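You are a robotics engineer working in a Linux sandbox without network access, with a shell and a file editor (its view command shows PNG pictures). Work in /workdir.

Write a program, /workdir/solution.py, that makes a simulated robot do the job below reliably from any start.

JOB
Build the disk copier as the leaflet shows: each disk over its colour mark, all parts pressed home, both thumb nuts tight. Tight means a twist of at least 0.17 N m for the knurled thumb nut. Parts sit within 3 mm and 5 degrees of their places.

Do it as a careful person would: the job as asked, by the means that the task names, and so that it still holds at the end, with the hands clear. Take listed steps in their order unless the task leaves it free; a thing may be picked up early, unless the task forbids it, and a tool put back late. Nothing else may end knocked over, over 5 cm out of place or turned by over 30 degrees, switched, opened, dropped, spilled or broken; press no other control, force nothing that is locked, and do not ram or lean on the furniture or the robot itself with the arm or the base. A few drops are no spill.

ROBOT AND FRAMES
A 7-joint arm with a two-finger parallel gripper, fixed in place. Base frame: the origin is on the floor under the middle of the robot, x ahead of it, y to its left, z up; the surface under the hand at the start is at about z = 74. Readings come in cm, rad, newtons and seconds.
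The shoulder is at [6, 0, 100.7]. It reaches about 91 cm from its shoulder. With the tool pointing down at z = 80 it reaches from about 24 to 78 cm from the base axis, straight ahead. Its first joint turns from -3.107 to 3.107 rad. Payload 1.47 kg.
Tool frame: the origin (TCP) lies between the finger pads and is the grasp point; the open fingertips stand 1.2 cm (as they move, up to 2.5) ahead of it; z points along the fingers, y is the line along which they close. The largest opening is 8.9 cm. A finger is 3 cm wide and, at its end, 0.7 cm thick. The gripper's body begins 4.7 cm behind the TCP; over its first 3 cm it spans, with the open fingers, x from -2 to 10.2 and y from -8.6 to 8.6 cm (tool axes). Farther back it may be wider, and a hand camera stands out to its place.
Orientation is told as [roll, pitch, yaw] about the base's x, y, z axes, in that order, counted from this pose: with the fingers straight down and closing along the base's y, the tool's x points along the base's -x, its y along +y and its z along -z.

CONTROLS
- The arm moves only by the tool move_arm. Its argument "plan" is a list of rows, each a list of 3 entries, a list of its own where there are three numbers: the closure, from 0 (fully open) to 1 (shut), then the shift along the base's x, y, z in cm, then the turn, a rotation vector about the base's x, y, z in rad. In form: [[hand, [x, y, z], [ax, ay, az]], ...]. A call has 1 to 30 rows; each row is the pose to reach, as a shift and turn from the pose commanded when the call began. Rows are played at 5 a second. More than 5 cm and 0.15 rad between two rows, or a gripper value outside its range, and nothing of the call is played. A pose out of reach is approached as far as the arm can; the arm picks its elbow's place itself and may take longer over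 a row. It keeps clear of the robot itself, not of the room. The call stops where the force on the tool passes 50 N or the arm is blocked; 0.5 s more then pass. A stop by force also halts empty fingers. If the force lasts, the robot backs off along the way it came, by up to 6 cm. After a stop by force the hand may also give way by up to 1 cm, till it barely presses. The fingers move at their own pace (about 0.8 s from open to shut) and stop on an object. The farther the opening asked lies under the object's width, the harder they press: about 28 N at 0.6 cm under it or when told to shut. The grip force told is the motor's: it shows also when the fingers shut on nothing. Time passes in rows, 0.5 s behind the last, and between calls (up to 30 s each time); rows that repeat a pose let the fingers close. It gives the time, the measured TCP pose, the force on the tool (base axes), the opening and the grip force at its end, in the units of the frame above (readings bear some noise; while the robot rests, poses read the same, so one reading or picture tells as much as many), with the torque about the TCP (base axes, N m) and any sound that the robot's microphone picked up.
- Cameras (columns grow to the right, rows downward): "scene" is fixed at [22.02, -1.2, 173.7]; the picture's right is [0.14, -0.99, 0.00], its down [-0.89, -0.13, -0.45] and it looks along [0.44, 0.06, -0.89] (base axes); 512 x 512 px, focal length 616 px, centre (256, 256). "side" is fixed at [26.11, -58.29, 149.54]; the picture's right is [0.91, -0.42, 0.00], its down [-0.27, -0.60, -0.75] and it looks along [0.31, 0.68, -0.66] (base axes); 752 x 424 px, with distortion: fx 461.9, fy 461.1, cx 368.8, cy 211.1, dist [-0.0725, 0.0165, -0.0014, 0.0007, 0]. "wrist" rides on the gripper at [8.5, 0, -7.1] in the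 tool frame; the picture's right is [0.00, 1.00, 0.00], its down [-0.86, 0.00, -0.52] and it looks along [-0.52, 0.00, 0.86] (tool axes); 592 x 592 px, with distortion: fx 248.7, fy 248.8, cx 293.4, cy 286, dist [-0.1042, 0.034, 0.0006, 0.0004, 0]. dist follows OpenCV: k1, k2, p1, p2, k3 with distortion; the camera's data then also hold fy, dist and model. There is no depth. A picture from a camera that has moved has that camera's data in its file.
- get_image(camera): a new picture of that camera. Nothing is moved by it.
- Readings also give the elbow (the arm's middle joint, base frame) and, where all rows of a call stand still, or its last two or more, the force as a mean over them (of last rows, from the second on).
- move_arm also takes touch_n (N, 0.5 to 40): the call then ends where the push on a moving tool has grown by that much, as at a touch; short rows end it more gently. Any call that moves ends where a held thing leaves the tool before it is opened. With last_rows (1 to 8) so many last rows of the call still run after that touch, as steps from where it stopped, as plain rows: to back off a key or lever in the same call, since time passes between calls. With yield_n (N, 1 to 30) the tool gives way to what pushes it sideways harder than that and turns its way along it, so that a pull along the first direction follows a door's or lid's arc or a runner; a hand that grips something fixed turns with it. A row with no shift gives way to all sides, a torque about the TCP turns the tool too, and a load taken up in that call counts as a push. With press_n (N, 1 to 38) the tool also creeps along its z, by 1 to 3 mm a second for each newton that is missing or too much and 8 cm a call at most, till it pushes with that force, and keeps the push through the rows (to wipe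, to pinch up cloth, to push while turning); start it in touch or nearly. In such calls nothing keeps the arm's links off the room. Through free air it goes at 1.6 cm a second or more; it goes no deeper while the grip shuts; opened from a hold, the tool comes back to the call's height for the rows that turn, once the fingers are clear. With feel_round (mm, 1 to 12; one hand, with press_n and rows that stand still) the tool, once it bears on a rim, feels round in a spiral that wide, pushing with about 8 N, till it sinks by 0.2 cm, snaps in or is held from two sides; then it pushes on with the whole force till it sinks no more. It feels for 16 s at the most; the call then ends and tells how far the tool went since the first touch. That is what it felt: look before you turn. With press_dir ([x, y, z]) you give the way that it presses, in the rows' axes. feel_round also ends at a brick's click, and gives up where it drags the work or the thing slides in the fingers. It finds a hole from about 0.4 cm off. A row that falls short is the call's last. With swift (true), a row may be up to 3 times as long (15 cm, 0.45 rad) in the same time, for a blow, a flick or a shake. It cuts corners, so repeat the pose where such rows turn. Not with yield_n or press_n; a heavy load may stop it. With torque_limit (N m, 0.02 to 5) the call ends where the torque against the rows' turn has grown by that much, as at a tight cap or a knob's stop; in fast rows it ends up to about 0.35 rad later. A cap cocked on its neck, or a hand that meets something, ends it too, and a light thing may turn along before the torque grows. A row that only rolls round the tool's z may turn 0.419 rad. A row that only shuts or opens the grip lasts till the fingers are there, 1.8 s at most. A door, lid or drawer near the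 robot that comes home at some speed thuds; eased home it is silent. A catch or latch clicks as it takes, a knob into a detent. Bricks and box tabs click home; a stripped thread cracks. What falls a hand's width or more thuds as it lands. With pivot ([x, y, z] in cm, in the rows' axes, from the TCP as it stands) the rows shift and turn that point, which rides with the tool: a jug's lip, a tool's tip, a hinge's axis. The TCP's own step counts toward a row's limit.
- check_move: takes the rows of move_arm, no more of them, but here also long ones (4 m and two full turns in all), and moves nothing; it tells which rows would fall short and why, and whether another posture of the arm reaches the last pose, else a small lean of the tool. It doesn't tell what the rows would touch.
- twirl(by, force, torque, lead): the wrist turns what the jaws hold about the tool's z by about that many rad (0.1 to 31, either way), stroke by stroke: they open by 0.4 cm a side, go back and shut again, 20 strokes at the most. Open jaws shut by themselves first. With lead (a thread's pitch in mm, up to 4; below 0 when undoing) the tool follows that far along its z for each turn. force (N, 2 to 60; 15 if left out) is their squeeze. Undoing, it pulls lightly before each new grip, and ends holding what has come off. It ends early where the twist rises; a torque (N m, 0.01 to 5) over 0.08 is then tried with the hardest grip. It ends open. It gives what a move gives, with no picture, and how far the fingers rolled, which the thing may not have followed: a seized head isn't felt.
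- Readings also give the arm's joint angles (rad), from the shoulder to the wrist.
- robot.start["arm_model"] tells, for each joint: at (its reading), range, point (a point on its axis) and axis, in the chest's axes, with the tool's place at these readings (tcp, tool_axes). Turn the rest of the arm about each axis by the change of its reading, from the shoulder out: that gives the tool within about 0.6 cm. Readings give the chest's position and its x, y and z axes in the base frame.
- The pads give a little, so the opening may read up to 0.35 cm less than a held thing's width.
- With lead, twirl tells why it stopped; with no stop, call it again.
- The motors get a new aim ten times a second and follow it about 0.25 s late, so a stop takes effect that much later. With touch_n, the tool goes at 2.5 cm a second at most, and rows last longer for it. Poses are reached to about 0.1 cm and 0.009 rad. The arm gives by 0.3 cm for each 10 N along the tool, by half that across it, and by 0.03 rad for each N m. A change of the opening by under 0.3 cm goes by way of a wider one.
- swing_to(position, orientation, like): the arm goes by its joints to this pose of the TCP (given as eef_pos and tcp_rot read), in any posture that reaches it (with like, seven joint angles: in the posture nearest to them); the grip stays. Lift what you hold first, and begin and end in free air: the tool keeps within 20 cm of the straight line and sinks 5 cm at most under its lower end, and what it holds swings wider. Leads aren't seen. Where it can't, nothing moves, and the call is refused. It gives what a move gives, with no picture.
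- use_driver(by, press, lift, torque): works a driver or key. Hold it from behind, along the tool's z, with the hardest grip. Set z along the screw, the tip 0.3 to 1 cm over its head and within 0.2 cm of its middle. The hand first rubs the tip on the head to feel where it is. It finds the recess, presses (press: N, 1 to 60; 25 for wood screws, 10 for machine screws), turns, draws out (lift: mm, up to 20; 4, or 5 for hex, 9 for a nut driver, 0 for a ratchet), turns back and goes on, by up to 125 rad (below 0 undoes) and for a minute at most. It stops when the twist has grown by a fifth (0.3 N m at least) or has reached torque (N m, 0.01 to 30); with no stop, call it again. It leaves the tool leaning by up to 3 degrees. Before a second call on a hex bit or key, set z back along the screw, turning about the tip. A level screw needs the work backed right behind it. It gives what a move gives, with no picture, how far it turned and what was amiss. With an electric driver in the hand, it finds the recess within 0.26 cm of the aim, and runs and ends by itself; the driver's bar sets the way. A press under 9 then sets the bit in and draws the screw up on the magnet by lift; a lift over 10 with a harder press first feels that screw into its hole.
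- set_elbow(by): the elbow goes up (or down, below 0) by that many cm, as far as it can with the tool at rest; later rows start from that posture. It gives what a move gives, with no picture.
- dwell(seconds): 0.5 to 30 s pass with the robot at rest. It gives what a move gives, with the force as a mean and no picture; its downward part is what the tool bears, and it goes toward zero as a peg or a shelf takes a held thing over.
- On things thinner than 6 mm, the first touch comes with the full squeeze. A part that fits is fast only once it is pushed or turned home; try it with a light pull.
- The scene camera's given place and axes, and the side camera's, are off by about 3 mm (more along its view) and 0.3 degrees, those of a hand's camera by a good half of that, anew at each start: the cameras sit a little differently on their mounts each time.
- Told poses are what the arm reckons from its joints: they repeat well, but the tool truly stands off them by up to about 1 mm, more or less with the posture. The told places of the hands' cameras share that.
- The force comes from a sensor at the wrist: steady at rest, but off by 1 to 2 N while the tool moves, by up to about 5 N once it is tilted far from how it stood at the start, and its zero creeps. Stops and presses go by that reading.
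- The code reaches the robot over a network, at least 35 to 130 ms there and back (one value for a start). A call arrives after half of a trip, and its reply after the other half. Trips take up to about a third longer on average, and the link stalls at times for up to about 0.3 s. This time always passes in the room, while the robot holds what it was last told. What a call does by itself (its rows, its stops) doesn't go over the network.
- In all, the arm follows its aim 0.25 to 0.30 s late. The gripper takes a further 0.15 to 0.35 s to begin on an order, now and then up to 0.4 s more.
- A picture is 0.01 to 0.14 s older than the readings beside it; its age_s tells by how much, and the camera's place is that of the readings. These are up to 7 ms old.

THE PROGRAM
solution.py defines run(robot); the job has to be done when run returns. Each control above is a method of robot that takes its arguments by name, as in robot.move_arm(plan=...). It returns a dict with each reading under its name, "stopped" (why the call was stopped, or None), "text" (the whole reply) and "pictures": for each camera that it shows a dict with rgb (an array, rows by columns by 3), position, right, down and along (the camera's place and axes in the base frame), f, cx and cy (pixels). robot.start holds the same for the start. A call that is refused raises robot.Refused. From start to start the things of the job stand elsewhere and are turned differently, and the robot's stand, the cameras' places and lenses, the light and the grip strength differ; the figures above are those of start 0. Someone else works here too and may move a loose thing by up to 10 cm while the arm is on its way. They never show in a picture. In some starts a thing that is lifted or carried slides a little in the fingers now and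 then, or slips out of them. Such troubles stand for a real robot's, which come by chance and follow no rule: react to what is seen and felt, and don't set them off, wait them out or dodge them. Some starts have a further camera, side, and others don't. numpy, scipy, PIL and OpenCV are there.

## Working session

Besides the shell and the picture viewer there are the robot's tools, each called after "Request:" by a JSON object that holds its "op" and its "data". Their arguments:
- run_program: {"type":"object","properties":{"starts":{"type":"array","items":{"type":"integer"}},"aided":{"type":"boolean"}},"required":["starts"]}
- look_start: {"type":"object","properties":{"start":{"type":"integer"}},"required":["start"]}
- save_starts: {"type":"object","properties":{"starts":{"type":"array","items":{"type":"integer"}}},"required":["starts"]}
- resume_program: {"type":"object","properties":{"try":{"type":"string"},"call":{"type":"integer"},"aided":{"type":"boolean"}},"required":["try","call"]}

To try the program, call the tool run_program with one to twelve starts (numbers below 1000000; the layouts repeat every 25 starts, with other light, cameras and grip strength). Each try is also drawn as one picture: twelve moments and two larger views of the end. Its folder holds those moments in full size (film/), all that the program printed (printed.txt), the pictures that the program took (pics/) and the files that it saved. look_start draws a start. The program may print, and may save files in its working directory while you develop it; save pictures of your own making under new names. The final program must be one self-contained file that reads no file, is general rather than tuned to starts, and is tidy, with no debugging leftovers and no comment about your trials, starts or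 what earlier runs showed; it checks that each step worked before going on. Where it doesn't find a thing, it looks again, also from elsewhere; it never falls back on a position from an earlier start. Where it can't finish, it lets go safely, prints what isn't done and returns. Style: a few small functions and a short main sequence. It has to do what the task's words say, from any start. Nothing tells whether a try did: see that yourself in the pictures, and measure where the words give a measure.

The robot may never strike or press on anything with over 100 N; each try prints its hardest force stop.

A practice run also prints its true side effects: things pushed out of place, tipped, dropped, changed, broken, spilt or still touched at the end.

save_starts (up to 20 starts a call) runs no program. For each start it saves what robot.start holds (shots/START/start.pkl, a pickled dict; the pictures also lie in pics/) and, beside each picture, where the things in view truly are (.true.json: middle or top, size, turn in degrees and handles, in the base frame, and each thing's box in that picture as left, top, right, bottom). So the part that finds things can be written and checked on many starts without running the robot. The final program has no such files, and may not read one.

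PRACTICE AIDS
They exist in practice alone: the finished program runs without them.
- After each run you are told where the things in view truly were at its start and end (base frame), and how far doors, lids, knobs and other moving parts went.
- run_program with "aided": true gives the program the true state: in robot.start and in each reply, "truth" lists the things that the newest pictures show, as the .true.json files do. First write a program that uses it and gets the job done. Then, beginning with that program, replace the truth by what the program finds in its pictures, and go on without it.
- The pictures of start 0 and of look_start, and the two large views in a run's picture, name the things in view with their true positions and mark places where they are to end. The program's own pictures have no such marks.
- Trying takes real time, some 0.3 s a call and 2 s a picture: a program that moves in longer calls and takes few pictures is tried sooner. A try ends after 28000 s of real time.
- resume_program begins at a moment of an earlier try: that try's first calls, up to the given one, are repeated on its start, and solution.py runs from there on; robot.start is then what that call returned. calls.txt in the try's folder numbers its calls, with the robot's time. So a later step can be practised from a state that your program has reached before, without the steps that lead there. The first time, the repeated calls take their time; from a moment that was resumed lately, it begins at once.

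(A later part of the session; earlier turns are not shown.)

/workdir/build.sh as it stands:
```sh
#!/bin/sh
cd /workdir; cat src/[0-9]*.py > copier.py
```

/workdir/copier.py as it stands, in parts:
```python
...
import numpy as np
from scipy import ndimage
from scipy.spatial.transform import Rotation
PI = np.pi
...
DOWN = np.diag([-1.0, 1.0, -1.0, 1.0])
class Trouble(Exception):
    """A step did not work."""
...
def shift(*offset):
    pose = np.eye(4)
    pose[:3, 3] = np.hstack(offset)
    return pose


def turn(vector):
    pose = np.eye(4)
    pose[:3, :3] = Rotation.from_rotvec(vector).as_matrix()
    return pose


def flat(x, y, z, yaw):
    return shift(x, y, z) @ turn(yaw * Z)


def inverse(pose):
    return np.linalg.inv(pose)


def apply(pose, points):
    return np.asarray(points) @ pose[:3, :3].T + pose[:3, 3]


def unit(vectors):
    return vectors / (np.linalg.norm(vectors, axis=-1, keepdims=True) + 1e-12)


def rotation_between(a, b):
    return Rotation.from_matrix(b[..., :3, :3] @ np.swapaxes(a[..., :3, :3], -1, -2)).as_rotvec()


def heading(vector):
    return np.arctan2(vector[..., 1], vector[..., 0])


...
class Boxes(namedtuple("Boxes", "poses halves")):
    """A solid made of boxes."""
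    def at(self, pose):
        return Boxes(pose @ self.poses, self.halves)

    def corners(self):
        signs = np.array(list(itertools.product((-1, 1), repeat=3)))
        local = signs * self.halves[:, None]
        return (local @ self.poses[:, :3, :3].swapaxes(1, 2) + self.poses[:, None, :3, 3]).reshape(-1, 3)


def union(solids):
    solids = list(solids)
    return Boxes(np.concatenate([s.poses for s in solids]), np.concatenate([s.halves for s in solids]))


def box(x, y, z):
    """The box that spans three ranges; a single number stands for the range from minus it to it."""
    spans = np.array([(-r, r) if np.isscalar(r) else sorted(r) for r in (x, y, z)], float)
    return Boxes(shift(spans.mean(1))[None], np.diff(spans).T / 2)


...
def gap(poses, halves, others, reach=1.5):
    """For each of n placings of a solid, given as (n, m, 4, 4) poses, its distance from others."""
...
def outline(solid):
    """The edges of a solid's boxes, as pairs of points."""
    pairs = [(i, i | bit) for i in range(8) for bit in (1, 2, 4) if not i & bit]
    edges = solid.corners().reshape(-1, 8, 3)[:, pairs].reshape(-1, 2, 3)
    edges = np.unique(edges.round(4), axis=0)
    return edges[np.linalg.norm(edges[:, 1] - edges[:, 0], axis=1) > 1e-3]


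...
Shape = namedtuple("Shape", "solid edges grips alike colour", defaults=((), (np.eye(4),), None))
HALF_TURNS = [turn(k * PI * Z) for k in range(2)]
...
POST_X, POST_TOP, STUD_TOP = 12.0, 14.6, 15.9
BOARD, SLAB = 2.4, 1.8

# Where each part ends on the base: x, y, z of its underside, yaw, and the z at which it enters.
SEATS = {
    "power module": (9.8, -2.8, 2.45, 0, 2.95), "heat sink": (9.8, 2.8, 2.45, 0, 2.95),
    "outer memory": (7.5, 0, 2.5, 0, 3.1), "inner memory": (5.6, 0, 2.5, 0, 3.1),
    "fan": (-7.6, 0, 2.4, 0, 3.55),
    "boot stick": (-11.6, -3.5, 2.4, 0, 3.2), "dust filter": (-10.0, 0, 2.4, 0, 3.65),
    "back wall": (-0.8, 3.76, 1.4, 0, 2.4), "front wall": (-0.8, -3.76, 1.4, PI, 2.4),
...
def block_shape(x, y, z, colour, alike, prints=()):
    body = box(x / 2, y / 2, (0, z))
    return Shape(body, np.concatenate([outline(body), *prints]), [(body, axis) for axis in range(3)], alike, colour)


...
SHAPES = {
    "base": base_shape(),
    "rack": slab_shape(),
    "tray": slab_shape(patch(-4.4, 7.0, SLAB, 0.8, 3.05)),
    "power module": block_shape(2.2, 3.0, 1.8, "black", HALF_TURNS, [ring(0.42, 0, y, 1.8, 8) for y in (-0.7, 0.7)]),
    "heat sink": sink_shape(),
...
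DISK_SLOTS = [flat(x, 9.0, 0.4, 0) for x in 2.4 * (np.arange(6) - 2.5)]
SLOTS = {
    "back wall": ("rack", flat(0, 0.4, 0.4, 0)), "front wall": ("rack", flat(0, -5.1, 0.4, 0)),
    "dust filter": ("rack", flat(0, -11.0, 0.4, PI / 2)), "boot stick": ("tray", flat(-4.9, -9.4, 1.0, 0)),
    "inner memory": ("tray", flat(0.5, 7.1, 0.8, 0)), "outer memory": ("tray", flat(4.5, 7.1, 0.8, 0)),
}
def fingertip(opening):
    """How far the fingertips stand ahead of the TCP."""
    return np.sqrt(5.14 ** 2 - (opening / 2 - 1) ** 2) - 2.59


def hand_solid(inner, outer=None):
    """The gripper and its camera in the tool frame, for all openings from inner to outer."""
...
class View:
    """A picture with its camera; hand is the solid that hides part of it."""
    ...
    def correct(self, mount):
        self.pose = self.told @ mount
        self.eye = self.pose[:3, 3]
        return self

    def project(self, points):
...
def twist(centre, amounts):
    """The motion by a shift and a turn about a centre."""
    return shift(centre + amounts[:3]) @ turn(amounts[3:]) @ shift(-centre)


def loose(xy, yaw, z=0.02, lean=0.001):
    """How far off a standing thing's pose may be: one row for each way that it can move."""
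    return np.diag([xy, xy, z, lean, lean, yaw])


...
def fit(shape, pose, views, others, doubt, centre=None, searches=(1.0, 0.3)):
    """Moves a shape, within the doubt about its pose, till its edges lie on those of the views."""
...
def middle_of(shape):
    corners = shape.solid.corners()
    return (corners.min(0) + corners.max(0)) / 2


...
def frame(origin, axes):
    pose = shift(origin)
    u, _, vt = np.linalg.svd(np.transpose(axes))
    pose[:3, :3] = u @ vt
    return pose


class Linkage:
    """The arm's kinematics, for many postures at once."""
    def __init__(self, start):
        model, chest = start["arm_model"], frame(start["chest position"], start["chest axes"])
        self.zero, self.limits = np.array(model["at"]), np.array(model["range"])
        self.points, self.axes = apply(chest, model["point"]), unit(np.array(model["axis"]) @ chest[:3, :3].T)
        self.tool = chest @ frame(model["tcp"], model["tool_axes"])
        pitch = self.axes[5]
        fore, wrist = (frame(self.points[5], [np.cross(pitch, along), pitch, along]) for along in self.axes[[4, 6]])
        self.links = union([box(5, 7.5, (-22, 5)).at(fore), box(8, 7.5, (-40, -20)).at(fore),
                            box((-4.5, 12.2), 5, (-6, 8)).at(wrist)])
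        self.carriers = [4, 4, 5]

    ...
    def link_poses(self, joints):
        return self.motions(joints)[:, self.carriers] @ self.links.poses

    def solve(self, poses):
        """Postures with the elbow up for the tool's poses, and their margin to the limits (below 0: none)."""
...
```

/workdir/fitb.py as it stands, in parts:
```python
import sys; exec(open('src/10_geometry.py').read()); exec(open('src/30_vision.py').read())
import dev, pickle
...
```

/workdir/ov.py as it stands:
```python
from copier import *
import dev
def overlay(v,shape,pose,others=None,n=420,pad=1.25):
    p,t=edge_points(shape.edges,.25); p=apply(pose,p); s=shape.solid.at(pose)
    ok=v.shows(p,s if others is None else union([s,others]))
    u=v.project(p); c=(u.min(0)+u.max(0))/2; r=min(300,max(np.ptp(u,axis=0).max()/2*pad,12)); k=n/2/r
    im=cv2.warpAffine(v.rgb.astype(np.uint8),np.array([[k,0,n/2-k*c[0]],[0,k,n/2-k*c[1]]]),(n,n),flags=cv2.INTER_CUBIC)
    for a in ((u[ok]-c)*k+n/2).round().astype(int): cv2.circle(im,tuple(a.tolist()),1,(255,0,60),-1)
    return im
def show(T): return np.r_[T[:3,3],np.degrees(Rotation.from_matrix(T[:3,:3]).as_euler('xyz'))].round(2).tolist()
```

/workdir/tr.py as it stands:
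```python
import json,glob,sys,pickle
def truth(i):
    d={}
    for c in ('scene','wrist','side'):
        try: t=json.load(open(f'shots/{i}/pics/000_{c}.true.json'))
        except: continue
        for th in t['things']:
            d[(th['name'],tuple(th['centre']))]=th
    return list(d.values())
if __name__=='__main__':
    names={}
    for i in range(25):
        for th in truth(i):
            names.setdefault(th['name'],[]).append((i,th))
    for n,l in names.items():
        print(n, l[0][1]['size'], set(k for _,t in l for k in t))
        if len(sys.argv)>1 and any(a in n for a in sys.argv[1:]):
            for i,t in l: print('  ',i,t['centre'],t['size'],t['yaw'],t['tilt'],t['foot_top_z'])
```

View /workdir/v/a.png

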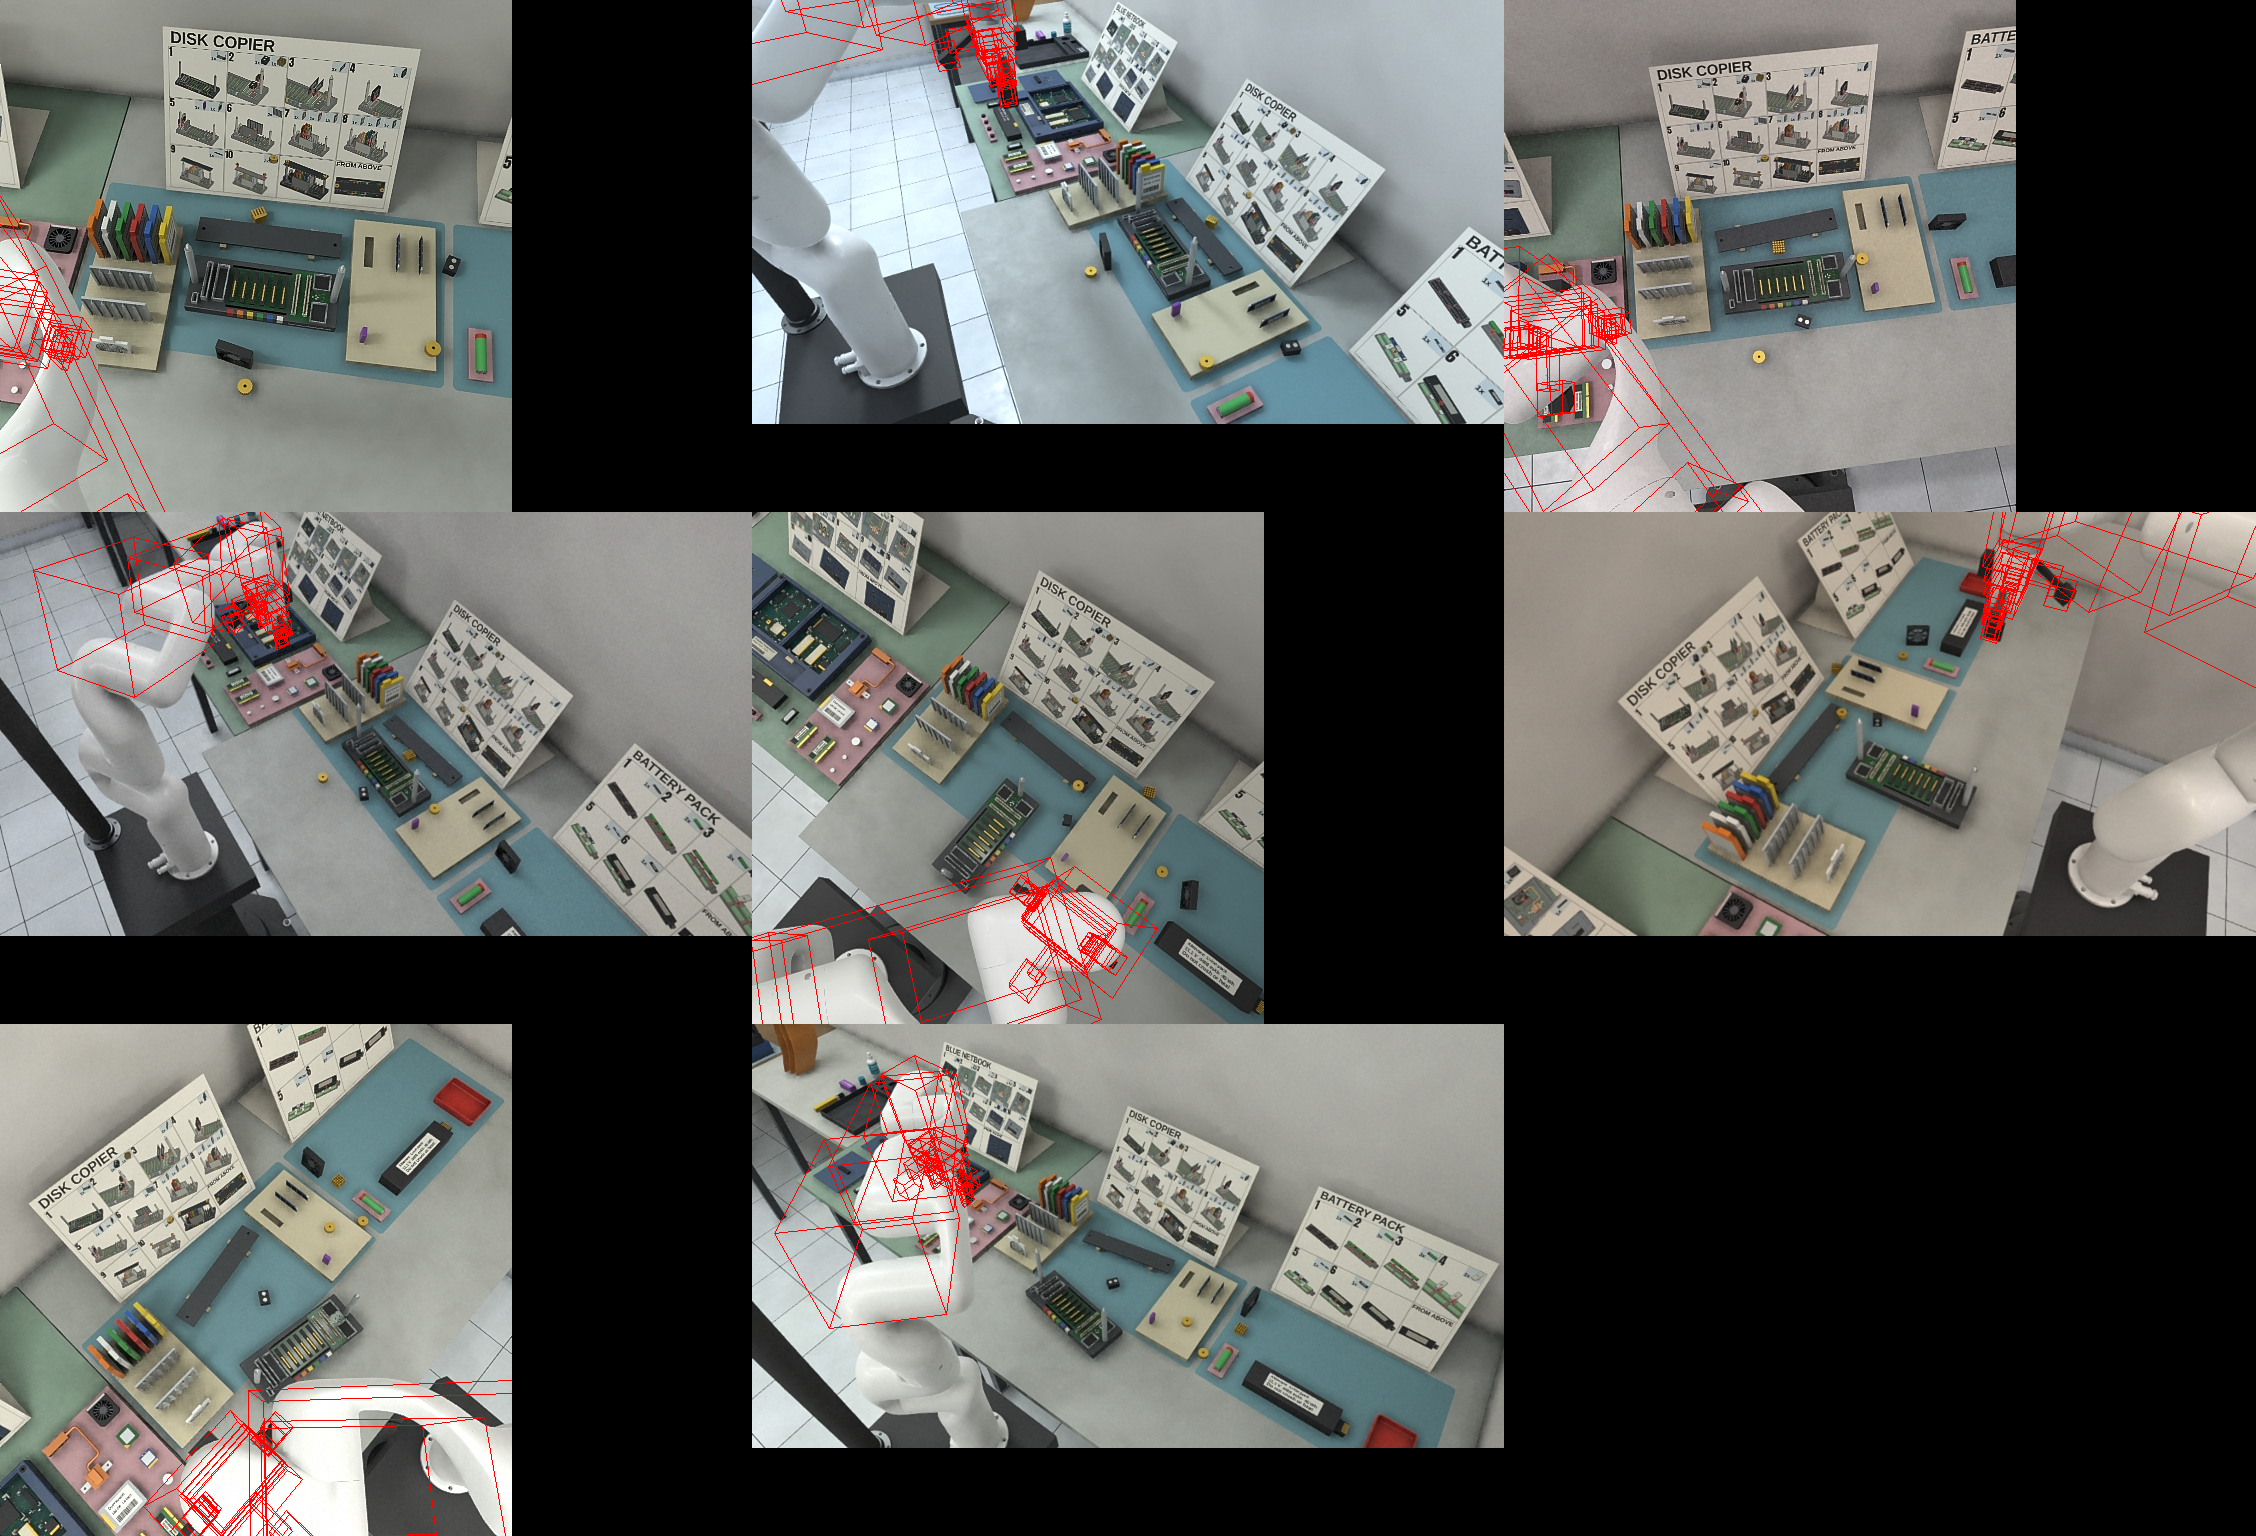

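```bash
cd /workdir; python - <<'EOF'
s=open('src/40_arm.py').read()
s=s.replace('''union([box(5, 7.5, (-22, 5)).at(fore), box(8, 7.5, (-40, -20)).at(fore),
                            box((-4.5, 12.2), 5, (-6, 8)).at(wrist)])''','''union([box(5, 8, (-18, 5)).at(fore), box(8, 12, (-40, -14)).at(fore),
                            box((-12.2, 4.5), 5, (-6, 8)).at(wrist)])''')
s+='''

def line(start, end, step=4.5):
    """The poses on the straight way from one pose to another."""
    offset, swing = (end - start)[:3, 3], rotation_between(start, end)
    count = int(max(np.linalg.norm(offset) / step, np.linalg.norm(swing) / 0.14)) + 1
    return np.array([twist(start[:3, 3], np.r_[offset, swing] * k / count) @ start for k in range(1, count + 1)])


class Arm:
    """The robot's controls, in terms of tool poses."""

    def __init__(self, robot):
        self.robot, self.linkage = robot, Linkage(robot.start)
        self.closure, self.mount = 0.0, np.eye(4)
        self.read(robot.start)
        self.aim = self.pose

    def read(self, reply):
        self.reply, self.joints, self.opening = reply, np.array(reply["joint angles"]), reply["opening"]
        self.pose = shift(reply["eef_pos"]) @ turn(Rotation.from_euler("xyz", reply["tcp_rot"]).as_rotvec()) @ DOWN
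        self.force = np.array(reply.get("mean force", reply["contact_force"]))
        return reply["stopped"]

    def follow(self, poses, **options):
        """Goes through the poses; tells why it stopped, if it did."""
        for first in range(0, len(poses), 20):
            rows = poses[first:first + 20]
            plan = [[self.closure, (row - self.aim)[:3, 3].tolist(), rotation_between(self.aim, row).tolist()]
                    for row in rows]
            stopped = self.read(self.robot.move_arm(plan=plan, **options))
            if stopped:
                way = unit((rows[-1] - self.aim)[:3, 3])
                reached = shift(way * (way @ (self.pose - self.aim)[:3, 3])) @ self.aim
                self.aim = reached if nearly(reached, self.pose, 0.25, 0.02) else self.pose
                return stopped
            self.aim = rows[-1]
        return None

    def move(self, pose, step=4.5, **options):
        return self.follow(line(self.aim, pose, step), **options)

    def rise(self, height, step=4.5, **options):
        return self.move(shift(0, 0, height) @ self.aim, step, **options)

    def open(self, width):
        self.closure = float(np.clip(1 - width / WIDEST, 0, 1))
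        self.follow([self.aim])

    def settle(self, joints):
        """Takes up the planned posture where the arm has strayed from it."""
        if abs(joints - self.joints).max() > 0.12 or not nearly(self.aim, self.pose, 0.13, 0.012):
            angles = Rotation.from_matrix((self.aim @ DOWN)[:3, :3]).as_euler("xyz")
            self.read(self.robot.swing_to(position=self.aim[:3, 3].tolist(), orientation=angles.tolist(),
                                          like=joints.tolist()))

    def look(self):
        """A picture of the hand's camera."""
        hand = hand_solid(self.opening)
        picture = self.robot.get_image(camera="wrist")["pictures"]["wrist"]
        return View(picture, Boxes(hand.poses[:-2], hand.halves[:-2]).at(self.pose)).correct(self.mount)
'''
open('src/40_arm.py','w').write(s)
s=open('src/10_geometry.py').read()
s=s.replace('''def heading(''','''def nearly(a, b, distance, angle):
    return np.linalg.norm((a - b)[:3, 3]) < distance and np.linalg.norm(rotation_between(a, b)) < angle


def heading(''')
open('src/10_geometry.py','w').write(s)
s=open('src/20_parts.py').read()
s=s.replace('''BOARD, SLAB = 2.4, 1.8
''','''BOARD, SLAB = 2.4, 1.8
WIDEST = 8.9
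''')
open('src/20_parts.py','w').write(s)
EOF
cat > src/50_plan.py <<'EOF'
# ---------------------------------------------------------------- planning

class Bench:
    """What is known of the things on the table."""

    def __init__(self, table):
        self.table, self.poses, self.fixtures = table, {}, []

    def solids(self, *without):
        things = [SHAPES[name].solid.at(pose) for name, pose in self.poses.items() if name not in without]
        return union([box(150, 150, (self.table - 5, self.table)), *self.fixtures, *things])

    def seat(self, name):
        return self.poses["base"] @ flat(*SEATS[name][:4])


def inside(points, solid):
    local = np.einsum("...oi,oij->...oj", points[..., None, :] - solid.poses[:, :3, 3], solid.poses[:, :3, :3])
    return (abs(local) <= solid.halves).all(-1).any(-1)


def pinches(solid, axis):
    """Ways to pinch a solid along an axis: its width, the tool's poses, the pads' areas and middles on it."""
    low, high = solid.corners().min(0), solid.corners().max(0)
    half, closing = (high - low) / 2, np.eye(3)[axis]
    pad = np.array([(u, 0, -v) for u in np.arange(-1.35, 1.5, 0.3) for v in np.arange(0.1, 4.0, 0.2)])
    tips = []
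    for angle in np.arange(48) * PI / 24:
        along = turn(angle * closing)[:3, :3] @ (X if axis == 2 else Z)
        side = np.cross(closing, along)
        deep, wide = abs(along) @ half, abs(side) @ half
        depths = [d for d in (0.6, 0.8, 1.0, 1.25, 1.5, 1.8, 2.2, 2.6, 3.1, 3.7, 4.4, 5.2) if d < 2 * deep + 0.3]
        offsets = [s * k for s in (0.2, 0.45, 0.75, 1.1, 1.5, 2, 2.6, 3.4) if s < wide + 0.4 for k in (-1, 1)]
        pose = frame((low + high) / 2 - deep * along, [side, closing, along])
        tips += [pose @ shift(offset, 0, depth) for offset in [0] + offsets for depth in depths]
    tips = np.array(tips)
    points = pad @ tips[:, :3, :3].swapaxes(1, 2) + tips[:, None, :3, 3]
    touching = inside(points, solid)
    areas = 0.06 * touching.sum(1)
    middles = (points * touching[..., None]).sum(1) / (touching.sum(1)[:, None] + 1e-9)
    tools = tips @ shift(0, 0, -fingertip(2 * half[axis]))
    keep = np.tile(np.flatnonzero(areas > 0.6), 2)
    flips = np.repeat(HALF_TURNS, len(keep) // 2, axis=0)
    return 2 * half[axis], tools[keep] @ flips, areas[keep], middles[keep]


def lean_cost(tools):
    lean = np.arccos(np.clip(-tools[..., 2, 2], -1, 1))
    level = np.arcsin(np.clip(abs(tools[..., 2, 1]), 0, 1))
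    return np.where((lean < 1.2) & (level < 0.9), lean + 2 * lean ** 2 + 3 * level, np.inf)


def tightness(linkage, tools, hand, rise, obstacles):
    """How cramped the arm is at each of the tool's poses and above them; inf where it cannot be there."""
    joints, margin = linkage.solve(tools)
    margin = np.minimum(margin, linkage.solve(shift(0, 0, rise) @ tools)[1])
    costs, able = np.full(len(tools), np.inf), margin > 0.04
    room = np.minimum(gap(tools[able, None] @ hand.poses, hand.halves, obstacles),
                      gap(linkage.link_poses(joints[able]), linkage.links.halves, obstacles) - 0.5)
    cramp = 5 * np.maximum(0.3 - margin[able], 0) + 8 * np.maximum(0.55 - room, 0) ** 2
    costs[able] = np.where(room > 0.08, cramp, np.inf)
    return costs


Plan = namedtuple("Plan", "cost tool width goal")      # tool: its pose in the part's frame


def plan_carry(linkage, bench, name, goals, rises):
    """The best grasp with which a part can be taken from where it is to one of the goals."""
    shape, now, obstacles = SHAPES[name], bench.poses[name], bench.solids(name)
    best = Plan(np.inf, None, 0, None)
    for solid, axis in shape.grips:
        width, tools, areas, middles = pinches(solid, axis)
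        hand, snug = hand_solid(width, width + 0.6), hand_solid(width + 0.1)
        lever = np.linalg.norm((middles - middle_of(shape))[:, :2], axis=1)
        hold = 3 / areas + lever ** 2 / areas + 0.5 * lever + 0.2 * abs(np.einsum(
            "ni,ni->n", middles - tools[:, :3, 3], tools[:, :3, 0]))
        pairs = (hold + lean_cost(now @ tools))[:, None] + lean_cost(goals @ tools[:, None])
        order, pick = np.argsort(pairs, axis=None), np.full(len(tools), np.nan)
        for batch in np.array_split(order, len(order) // 120 + 1):
            if pairs.flat[batch[0]] >= best.cost:
                break
            grasp, goal = np.divmod(batch, len(goals))
            new = np.unique(grasp[np.isnan(pick[grasp])])
            if len(new):
                fits = gap(tools[new, None] @ snug.poses, snug.halves, shape.solid) > 0
                pick[new] = np.where(fits, tightness(linkage, now @ tools[new], hand, rises[0], obstacles), np.inf)
            costs = pairs.flat[batch] + pick[grasp]
            open_ = costs < best.cost
            if open_.any():
                costs[open_] += tightness(linkage, goals[goal[open_]] @ tools[grasp[open_]], hand, rises[1], obstacles)
                k = costs.argmin()
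                if costs[k] < best.cost:
                    best = Plan(costs[k], tools[grasp[k]], width, goals[goal[k]])
    return best


def raised(linkage, pose, level):
    """The pose lifted to a level, and drawn in as far as it takes to reach it there."""
    inward = unit((linkage.points[0] - pose[:3, 3]) * (1, 1, 0))
    poses = np.array([shift(k * inward + max(level - pose[2, 3], 0) * Z) @ pose for k in range(0, 30, 2)])
    return poses[np.argmax(linkage.solve(poses)[1] > 0.02)]


def plan_way(linkage, start, end, carried, obstacles):
    """Poses that lead the tool, with the solid that it carries, clear of the obstacles to the end."""
    best, lowest = None, min(start[2, 3], end[2, 3])
    for level in lowest + np.arange(0, 45, 4):
        a, b = raised(linkage, start, level), raised(linkage, end, level)
        ends, margins = linkage.solve(np.array([a, b]))
        if margins.min() < -0.9:
            continue
        for count in range(1, 150):
            joints = np.linspace(*ends, count + 1)
            swing = linkage.tools(joints)
            if (np.linalg.norm(np.diff(swing[:, :3, 3], axis=0), axis=1).max() < 4.5
                    and np.linalg.norm(rotation_between(swing[:-1], swing[1:]), axis=1).max() < 0.14):
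                break
        up, down = line(start, a), line(b, end)
        sides = np.concatenate([up, down])
        room = min(gap(swing[:, None] @ carried.poses, carried.halves, obstacles, 3).min(),
                   gap(linkage.link_poses(joints), linkage.links.halves, obstacles, 3).min(),
                   3 + 20 * gap(sides[:, None] @ carried.poses, carried.halves, obstacles).min())
        if best is None or room > best[0]:
            best = room, np.concatenate([up, swing[1:-1], [b], down])
        if room > 2.9:
            break
    if best is None or best[0] < 0.5:
        raise Trouble("there is no clear way for the arm")
    return best[1]
EOF
./build.sh
cat > tw.py <<'EOF'
"""bench from truth"""
from copier import *
D=np.radians
def bench_from(things):
    b=Bench(74.0); P=b.poses; by={}
    for t in things: by.setdefault(t['name'],[]).append(t)
    def up(t): return flat(*t['centre'][:2],t['foot_top_z'][0],D(t['yaw']))
    P['base']=up(by['disk copier base'][0]); P['top bar']=up(by['top bar'][0])
    w=[up(t) for t in by['ribbed guide wall']]; w.sort(key=lambda T:-(T[:3,1]@T[:3,3]))
    P['rack']=w[0]@shift(0,0.2,0)@inverse(SLOTS['back wall'][1])
    m=[up(t) for t in by['copier memory module']]; m.sort(key=lambda T:(T[:3,0]@T[:3,3]))
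    P['tray']=m[0]@inverse(SLOTS['inner memory'][1])
    for n,(h,s) in SLOTS.items(): P[n]=P[h]@s
    for c,s in zip('orange white green red blue yellow'.split(),DISK_SLOTS): P[c+' disk']=P['rack']@s
    for n,k in (('fan','square case fan'),('heat sink','gold heat sink'),('power module','black power module')):
        if k not in by: continue
        t=by[k][0]; P[n]=up(t)
        if t['tilt']>20:
            h=t['foot_top_z'][1]-t['foot_top_z'][0]
            P[n]=flat(*t['centre'],D(t['yaw']))@turn(PI/2*(X if abs(h-3)<.15 else Y))@shift(-middle_of(SHAPES[n]))
    bar=P['top bar']; yaw=heading(P['rack'][:3,0])
    b.fixtures=[box((x-.6,x+.6),3,(-1.2,0)).at(bar) for x in (-7.75,7.75)]
    b.fixtures.append(box(80,(0,1),(0,30)).at(flat(*bar[:2,3],74,yaw)@shift(0,8.5,0)@turn(-.51*X)))
    return b
EOF
cat > t3.py <<'EOF'
from tw import *
from tr import truth
from ov import show
import pickle,time,sys
for i in map(int,sys.argv[1:]):
    s=pickle.load(open(f'shots/{i}/start.pkl','rb')); L=Linkage(s)
    try: b=bench_from(truth(i))
    except Exception as e: print(i,'no truth',e); continue
    for n in SEATS:
        if n not in b.poses: continue
        t=time.time(); seat=b.seat(n); early=1.3 if 'disk' in n else 0
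        goals=np.array([shift(0,0,early)@seat@a for a in SHAPES[n].alike])
        p=plan_carry(L,b,n,goals,(4,SEATS[n][4]-SEATS[n][2]+2-early))
        if p.tool is None: print(i,n,'NONE',round(time.time()-t,1))
        else:
            A=b.poses[n]@p.tool;B=inverse(b.poses['base'])@p.goal@p.tool
            print(i,n,'cost %.1f w %.1f'%(p.cost,p.width),'tip',apply(p.tool,[0,0,fingertip(p.width)]).round(2),'lean %.0f %.0f'%(np.degrees(np.arccos(-A[2,2])),np.degrees(np.arccos(-B[2,2]))),'x',B[:3,0].round(1),'z',B[:3,2].round(1),round(time.time()-t,1))
        b.poses[n]=seat
EOF
python t3.py 7 0
```

```text
7 power module cost 2.2 w 2.2 tip [-0.    0.16  1.21] lean 8 8 x [ 0.  -1.  -0.1] z [-0.   0.1 -1. ] 1.7
7 heat sink cost 3.4 w 2.4 tip [-0.   -0.79  1.25] lean 8 8 x [ 1.  -0.   0.1] z [ 0.1  0.  -1. ] 2.1
7 outer memory cost 5.7 w 0.3 tip [-0.   -1.    2.35] lean 15 15 x [ 0.  -1.  -0.3] z [-0.   0.3 -1. ] 1.9
7 inner memory cost 2.1 w 0.3 tip [0.  0.  2.4] lean 0 0 x [ 0.  1. -0.] z [ 0. -0. -1.] 1.1
7 fan cost 0.9 w 6.0 tip [0.28 0.   2.4 ] lean 8 8 x [ 1.  -0.  -0.1] z [-0.1  0.  -1. ] 1.9
7 boot stick cost 1.1 w 0.8 tip [-0.    0.23  2.02] lean 8 8 x [0.  1.  0.1] z [-0.   0.1 -1. ] 0.9
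7 dust filter cost 3.9 w 6.2 tip [0.67 0.   2.41] lean 8 8 x [ 1.   0.  -0.1] z [-0.1  0.  -1. ] 4.2
7 back wall cost 0.4 w 0.8 tip [-0.  -0.2  6.2] lean 0 0 x [1. 0. 0.] z [ 0.  0. -1.] 0.6
7 front wall cost 0.3 w 0.8 tip [ 0.  -0.2  3.6] lean 0 0 x [ 1. -0. -0.] z [-0.  0. -1.] 0.5
7 red disk cost 0.9 w 7.0 tip [-0.   0.   6.9] lean 0 0 x [1. 0. 0.] z [ 0.  0. -1.] 2.3
7 orange disk cost 3.5 w 7.0 tip [-0.96  0.    9.18] lean 8 8 x [-1.   0.   0.1] z [-0.1  0.  -1. ] 3.0
7 yellow disk cost 1.2 w 7.0 tip [0.75 0.   6.9 ] lean 0 0 x [-1.  0. -0.] z [ 0.  0. -1.] 2.7
7 green disk cost 1.2 w 7.0 tip [0.75 0.   6.9 ] lean 0 0 x [-1.  0. -0.] z [ 0.  0. -1.] 1.8
7 blue disk cost 1.2 w 7.0 tip [0.75 0.   6.9 ] lean 0 0 x [1. 0. 0.] z [ 0.  0. -1.] 1.8
7 white disk cost 1.2 w 7.0 tip [0.75 0.   6.9 ] lean 0 0 x [1. 0. 0.] z [ 0.  0. -1.] 2.7/workdir/copier.py:264: RuntimeWarning: invalid value encountered in sqrt
  return np.sqrt(5.14 ** 2 - (opening / 2 - 1) ** 2) - 2.59
numpy/linalg/_linalg.py:2431: RuntimeWarning: invalid value encountered in det
  r = _umath_linalg.det(a, signature=signature)
Traceback (most recent call last):
  File "/workdir/t3.py", line 13, in <module>
    p=plan_carry(L,b,n,goals,(4,SEATS[n][4]-SEATS[n][2]+2-early))
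  File "/workdir/copier.py", line 653, in plan_carry
    pick[new] = np.where(fits, tightness(linkage, now @ tools[new], hand, rises[0], obstacles), np.inf)
                               ~~~~~~~~~^^^^^^^^^^^^^^^^^^^^^^^^^^^^^^^^^^^^^^^^^^^^^^^^^^^^^^
  File "/workdir/copier.py", line 621, in tightness
    joints, margin = linkage.solve(tools)
                     ~~~~~~~~~~~~~^^^^^^^
  File "/workdir/copier.py", line 498, in solve
    error = np.c_[(poses - tools)[:, :3, 3] / 30, rotation_between(tools, poses)]
                                                  ~~~~~~~~~~~~~~~~^^^^^^^^^^^^^^
  File "/workdir/copier.py", line 54, in rotation_between
    return Rotation.from_matrix(b[..., :3, :3] @ np.swapaxes(a[..., :3, :3], -1, -2)).as_rotvec()
           ~~~~~~~~~~~~~~~~~~~~^^^^^^^^^^^^^^^^^^^^^^^^^^^^^^^^^^^^^^^^^^^^^^^^^^^^^^
  File "scipy/spatial/transform/_rotation.pyx", line 1159, in scipy.spatial.transform._rotation.Rotation.from_matrix
numpy.linalg.LinAlgError: SVD did not converge
```

```bash
cd /workdir; python - <<'EOF'
s=open('src/20_parts.py').read()
s=s.replace('''    return Shape(body, np.concatenate([outline(body), *prints]), [(body, axis) for axis in range(3)], alike, colour)''','''    grips = [(body, axis) for axis, size in enumerate((x, y, z)) if size < WIDEST - 1]
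    return Shape(body, np.concatenate([outline(body), *prints]), grips, alike, colour)''')
s=s.replace('''from scipy import ndimage''','''from scipy import ndimage, optimize''')
open('src/20_parts.py','w').write(s)
s=open('src/10_geometry.py').read()
s=s.replace('''from scipy import ndimage''','''from scipy import ndimage, optimize''')
open('src/10_geometry.py','w').write(s)
EOF
cat > src/60_job.py <<'EOF'
# ---------------------------------------------------------------- the job

LENS = frame([8.5, 0, -7.05], [Y, [-0.856, 0, -0.517], [-0.517, 0, 0.856]])      # the camera in the tool frame


def viewpoint(target, distance, yaw, lean=0.0):
    """The tool's pose from which the hand's camera has a point in the middle of its picture."""
    return shift(target) @ turn(yaw * Z) @ DOWN @ turn(lean * Y) @ shift(-apply(LENS, distance * Z))


class Job:
    def __init__(self, robot):
        self.arm = Arm(robot)
        self.linkage = self.arm.linkage
        self.bench = None
        self.held, self.grasp = None, None      # the part in the hand, and its pose in the tool frame

    def travel(self, pose):
        carried = hand_solid(self.arm.opening)
        if self.held:
            carried = union([carried, SHAPES[self.held].solid.at(self.grasp)])
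        way = plan_way(self.linkage, self.arm.aim, pose, carried, self.bench.solids(self.held))
        stopped = self.arm.follow(way)
        if stopped:
            raise Trouble(f"the arm stopped on its way: {stopped}")
        self.arm.settle(self.linkage.solve(pose[None])[0][0])

    def reachable(self, poses, margin=0.1):
        poses = np.array(poses)
        hand = hand_solid(self.arm.opening)
        room = gap(poses[:, None] @ hand.poses, hand.halves, self.bench.solids(self.held), 2)
        return poses[(self.linkage.solve(poses)[1] > margin) & (room > 1.9)]

    def refit(self, name, views, doubt, searches=(1.0, 0.3)):
        return fit(SHAPES[name], self.bench.poses[name], views, self.bench.solids(name), doubt, searches=searches)

    def calibrate(self):
        """Finds how the hand's camera sits on its mount, from views of the base all round."""
        base, views, fits = self.bench.poses["base"], [], []
        middle, outward = apply(base, 3 * Z), heading(base[:3, 3] - self.linkage.points[0])
        for yaw, distance, lean in ((0.6, 30, 0), (1.8, 27, -0.35), (3.1, 29, 0), (4.3, 36, 0), (5.5, 27, -0.35)):
            for pose in self.reachable([viewpoint(middle, distance, outward + yaw, lean)]):
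                self.travel(pose)
                view = self.arm.look()
                match = self.refit("base", [view], loose(0.5, 0.03, 0.3, 0.01))
                if match.share > 0.4:
                    views.append(view)
                    fits.append(match.pose)
        if len(views) < 3:
            raise Trouble("the base does not show clearly")
        self.arm.mount, self.bench.poses["base"] = solve_mount(views, fits, base)


def solve_mount(views, fits, base):
    """The camera's offset and the one pose of the base that agree best with its poses in the views."""
    points = np.array(list(itertools.product((-11, -4, 4, 11), (-4.5, 4.5), (0, 3))) + [(-12, 0, 13), (12, 0, 13)])
    seen = [view.project(apply(pose, points)) for view, pose in zip(views, fits)]

    def poses(x):
        return shift(x[:3]) @ turn(x[3:6]), base @ flat(x[6], x[7], 0, x[8])

    def errors(x):
        mount, pose = poses(x)
        misses = [view.correct(mount).project(apply(pose, points)) - pixels for view, pixels in zip(views, seen)]
        return np.r_[np.ravel(misses), x[:3] / 0.2, x[3:6] / 0.004]

    return poses(optimize.least_squares(errors, np.zeros(9), loss="soft_l1", f_scale=0.5).x)
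EOF
./build.sh; wc -l copier.py
cat > dv.py <<'EOF'
"""dev: logging robot proxy"""
import sys,time,numpy as np
STD=('time_s','eef_pos','tcp_rot','contact_force','ft_torque','opening','grasp_force','joint angles','elbow','chest position','chest axes','mean force')
class Log:
    def __init__(s,robot):
        s.r=robot; s.start=robot.start; s.Refused=robot.Refused; s.n=0; s.f=open('log.txt','w'); s.truth=robot.start.get('truth')
    def say(s,*a): print(*a,file=s.f,flush=True)
    def __getattr__(s,name):
        def call(**kw):
            r=getattr(s.r,name)(**kw); s.n+=1
            if r.get('truth'): s.truth=r['truth']
            if name=='get_image': s.say(f'  #{s.n} pic',kw['camera']); return r
            extra=[l for l in r['text'].split('\n') if l.strip() and l.split(':')[0] not in STD and not l.startswith('joints allow')]
            k={a:b for a,b in kw.items() if a not in('plan','position','orientation','like')}
            if 'plan' in kw: k['n']=len(kw['plan']); k['d']=np.round(kw['plan'][-1][1],2).tolist()
            s.say(f'  #{s.n}',name,k,'t',r.get('time_s'),r.get('eef_pos'),'F',r.get('contact_force'),'o',r.get('opening'),r.get('grasp_force'),*extra)
            return r
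        return call
EOF
cat > solution.py <<'EOF'
import sys; sys.path.insert(0,'/workdir')
from tw import *
from dv import Log
from ov import show
import pickle,traceback,time
from tr import truth
import os
def run(robot):
    R=Log(robot); say=R.say
    try: main(R,say)
    except Exception: say(traceback.format_exc())
def main(R,say):
    i=int(os.getcwd().split('start')[-1])%25; cwd=os.getcwd(); os.chdir('/workdir'); T=truth(i); os.chdir(cwd)
    j=Job(R); a=j.arm; b=j.bench=bench_from(T)
    a.settle(j.linkage.solve(a.aim[None])[0][0])
    j.calibrate(); say('mount',show(a.mount),'base',show(b.poses['base']))
    for n in list(SEATS)[:11]:
        shape=SHAPES[n]; seat=b.seat(n); early=1.3 if 'disk' in n else 0; depth=SEATS[n][4]-SEATS[n][2]
        p=plan_carry(j.linkage,b,n,np.array([shift(0,0,early)@seat@k for k in shape.alike]),(4,depth+2-early))
        alike=inverse(shift(0,0,early)@seat)@p.goal
        say('=====',n,'w',p.width,'tool',show(p.tool))
        a.open(p.width+1.0)
        top=shape.solid.at(b.poses[n]).corners()[:,2].max()
        at=b.poses[n]@p.tool; up=top+3-(at[2,3]-2.6)
        j.travel(shift(0,0,up)@at); v1=a.look()
        m=j.refit(n,[v1],loose(.3,.04,.03,.005)); say('look1',show(m.pose),m.share,'from',show(b.poses[n])); b.poses[n]=m.pose
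        at=b.poses[n]@p.tool; a.move(shift(0,0,up-2.6)@at); v2=a.look()
        m=j.refit(n,[v1,v2],loose(.1,.02,.03,.005)); say('look2',show(m.pose),m.share); b.poses[n]=m.pose
        at=b.poses[n]@p.tool; a.move(at,1.0,touch_n=6); a.open(0)
        g=inverse(a.pose)@b.poses[n]; g=shift(0,-apply(g,middle_of(shape))[1] if 'wall' not in n else 0,0)@g
        j.held,j.grasp=n,g; a.rise(2,1.0); a.rise(2)
        def inhand(v):
            ways=np.array([np.r_[.15*a.pose[:3,0],0,0,0],np.r_[.15*a.pose[:3,2],0,0,0],np.r_[0,0,0,.03*a.pose[:3,1]],np.r_[.03*a.pose[:3,1],0,0,0]])
            m=fit(shape,a.pose@j.grasp,[v],b.solids(n),ways,centre=apply(a.pose,[0,0,1.5]))
            say('inhand',show(inverse(j.grasp)@inverse(a.pose)@m.pose),round(m.share,2),m.count)
        inhand(a.look())
        def target(h): return shift(0,0,h)@b.seat(n)@alike@inverse(j.grasp)
        j.travel(target(depth+3)); v1=a.look(); inhand(v1); b.poses[n]=a.pose@j.grasp
        m=j.refit('base',[v1],loose(.15,.01)); say('base1',show(m.pose),m.share); b.poses['base']=m.pose
        a.move(target(depth+.5)); v2=a.look(); inhand(v2); b.poses[n]=a.pose@j.grasp
        m=j.refit('base',[v2],loose(.1,.005)); say('base2',show(m.pose),m.share); b.poses['base']=m.pose
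        def where(): return show(inverse(b.seat(n)@alike)@a.pose@j.grasp)
        a.move(target(depth+.3)); say('above',where())
        for f in (3,8,15,25):
            s=a.move(target(early if early else -1.2),.15 if depth<3 else .4,touch_n=f); say('touch',f,where())
            if not s: break
        inhand(a.look())
        a.open(p.width+.6); j.held=None; b.poses[n]=b.seat(n)@alike
        a.rise(up,2); v=a.look()
        m=j.refit(n,[v],loose(.05,.01,.3,.01)); say('seated',show(inverse(b.poses[n])@m.pose),m.share)
        if early:
            a.open(0); top=b.seat(n)@shift(0,-1.75,11.5+2.45)@turn(PI/2*Z)@DOWN
            top=j.reachable([shift(0,0,3)@top,shift(0,0,3)@top@turn(PI*Z)])[0]; j.travel(top)
            for f in (3,8,15,25): a.move(shift(0,0,-4)@top,.2,touch_n=f); say('press',f,round(a.pose[2,3]-top[2,3]+3,2))
            a.rise(4)
    a.rise(5); a.look()
EOF
```

```text
764 copier.py
```

Request:
{"op": "run_program", "data": {"starts": [7]}}

```text
start 7: the program ran to its end; ended at 433 s after 303 calls; force stops 0; side effects: none; picture: runs/008_start7/film.png
truly, at the start (base frame, cm): disk copier base middle [56.8, -6.0, 81.9], turned -90.0 degrees; ribbed guide wall middle [62.5, 17.6, 78.8], turned -90.0 degrees; ribbed guide wall middle [57.0, 17.6, 78.8], turned -90.0 degrees; square case fan middle [65.3, -42.1, 77.0], turned -4.0 degrees; white dust filter middle [51.3, 17.6, 78.3], turned 0.0 degrees; top bar middle [68.6, -5.9, 75.5], turned -85.0 degrees; copier memory module middle [69.3, -29.4, 76.3], turned -90.0 degrees; copier memory module middle [69.3, -33.4, 76.3], turned -90.0 degrees; gold heat sink middle [64.7, -5.8, 75.0], turned -92.0 degrees; black power module middle [48.4, -8.7, 74.9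], turned -26.0 degrees; purple boot stick middle [52.8, -23.9, 77.2], turned -90.0 degrees; red disk caddy middle [71.3, 16.4, 80.1], turned -90.0 degrees; orange disk caddy middle [71.3, 23.6, 80.1], turned -90.0 degrees; yellow disk caddy middle [71.3, 11.6, 80.1], turned -90.0 degrees; green disk caddy middle [71.3, 18.8, 80.1], turned -90.0 degrees; blue disk caddy middle [71.3, 14.0, 80.1], turned -90.0 degrees
truly, at the end (base frame, cm): disk copier base middle [56.8, -6.2, 81.9], turned -90.0 degrees; ribbed guide wall middle [60.5, -5.5, 79.5], turned -90.0 degrees; ribbed guide wall middle [53.0, -5.9, 80.1], turned 90.0 degrees; square case fan middle [56.8, -1.3, 78.2], turned -90.0 degrees; white dust filter middle [56.7, 3.8, 80.4], turned -90.0 degrees; top bar middle [68.5, -5.9, 75.5], turned -86.0 degrees; copier memory module middle [56.8, -11.8, 78.2], turned -90.0 degrees; copier memory module middle [56.8, -13.7, 78.2], turned -90.0 degrees; gold heat sink middle [59.6, -16.0, 77.7], turned -180.0 degrees; black power module middle [54.0, -16.0, 77.6], turned -90.0 degrees; purple boot stick middle [53.4, 5.1, 78.9], turned -90.0 degrees; red disk caddy middle [62.7, 3.4, 79.7], turned -39.0 degrees; orange disk caddy middle [57.0, -3.1, 84.5], turned -89.0 degrees; yellow disk caddy middle [71.3, 11.6, 80.1], turned -90.0 degrees; green disk caddy middle [71.3, 18.8, 80.1], turned -90.0 degrees; blue disk caddy middle [71.3, 14.0, 80.1], turned -90.0 degrees
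```

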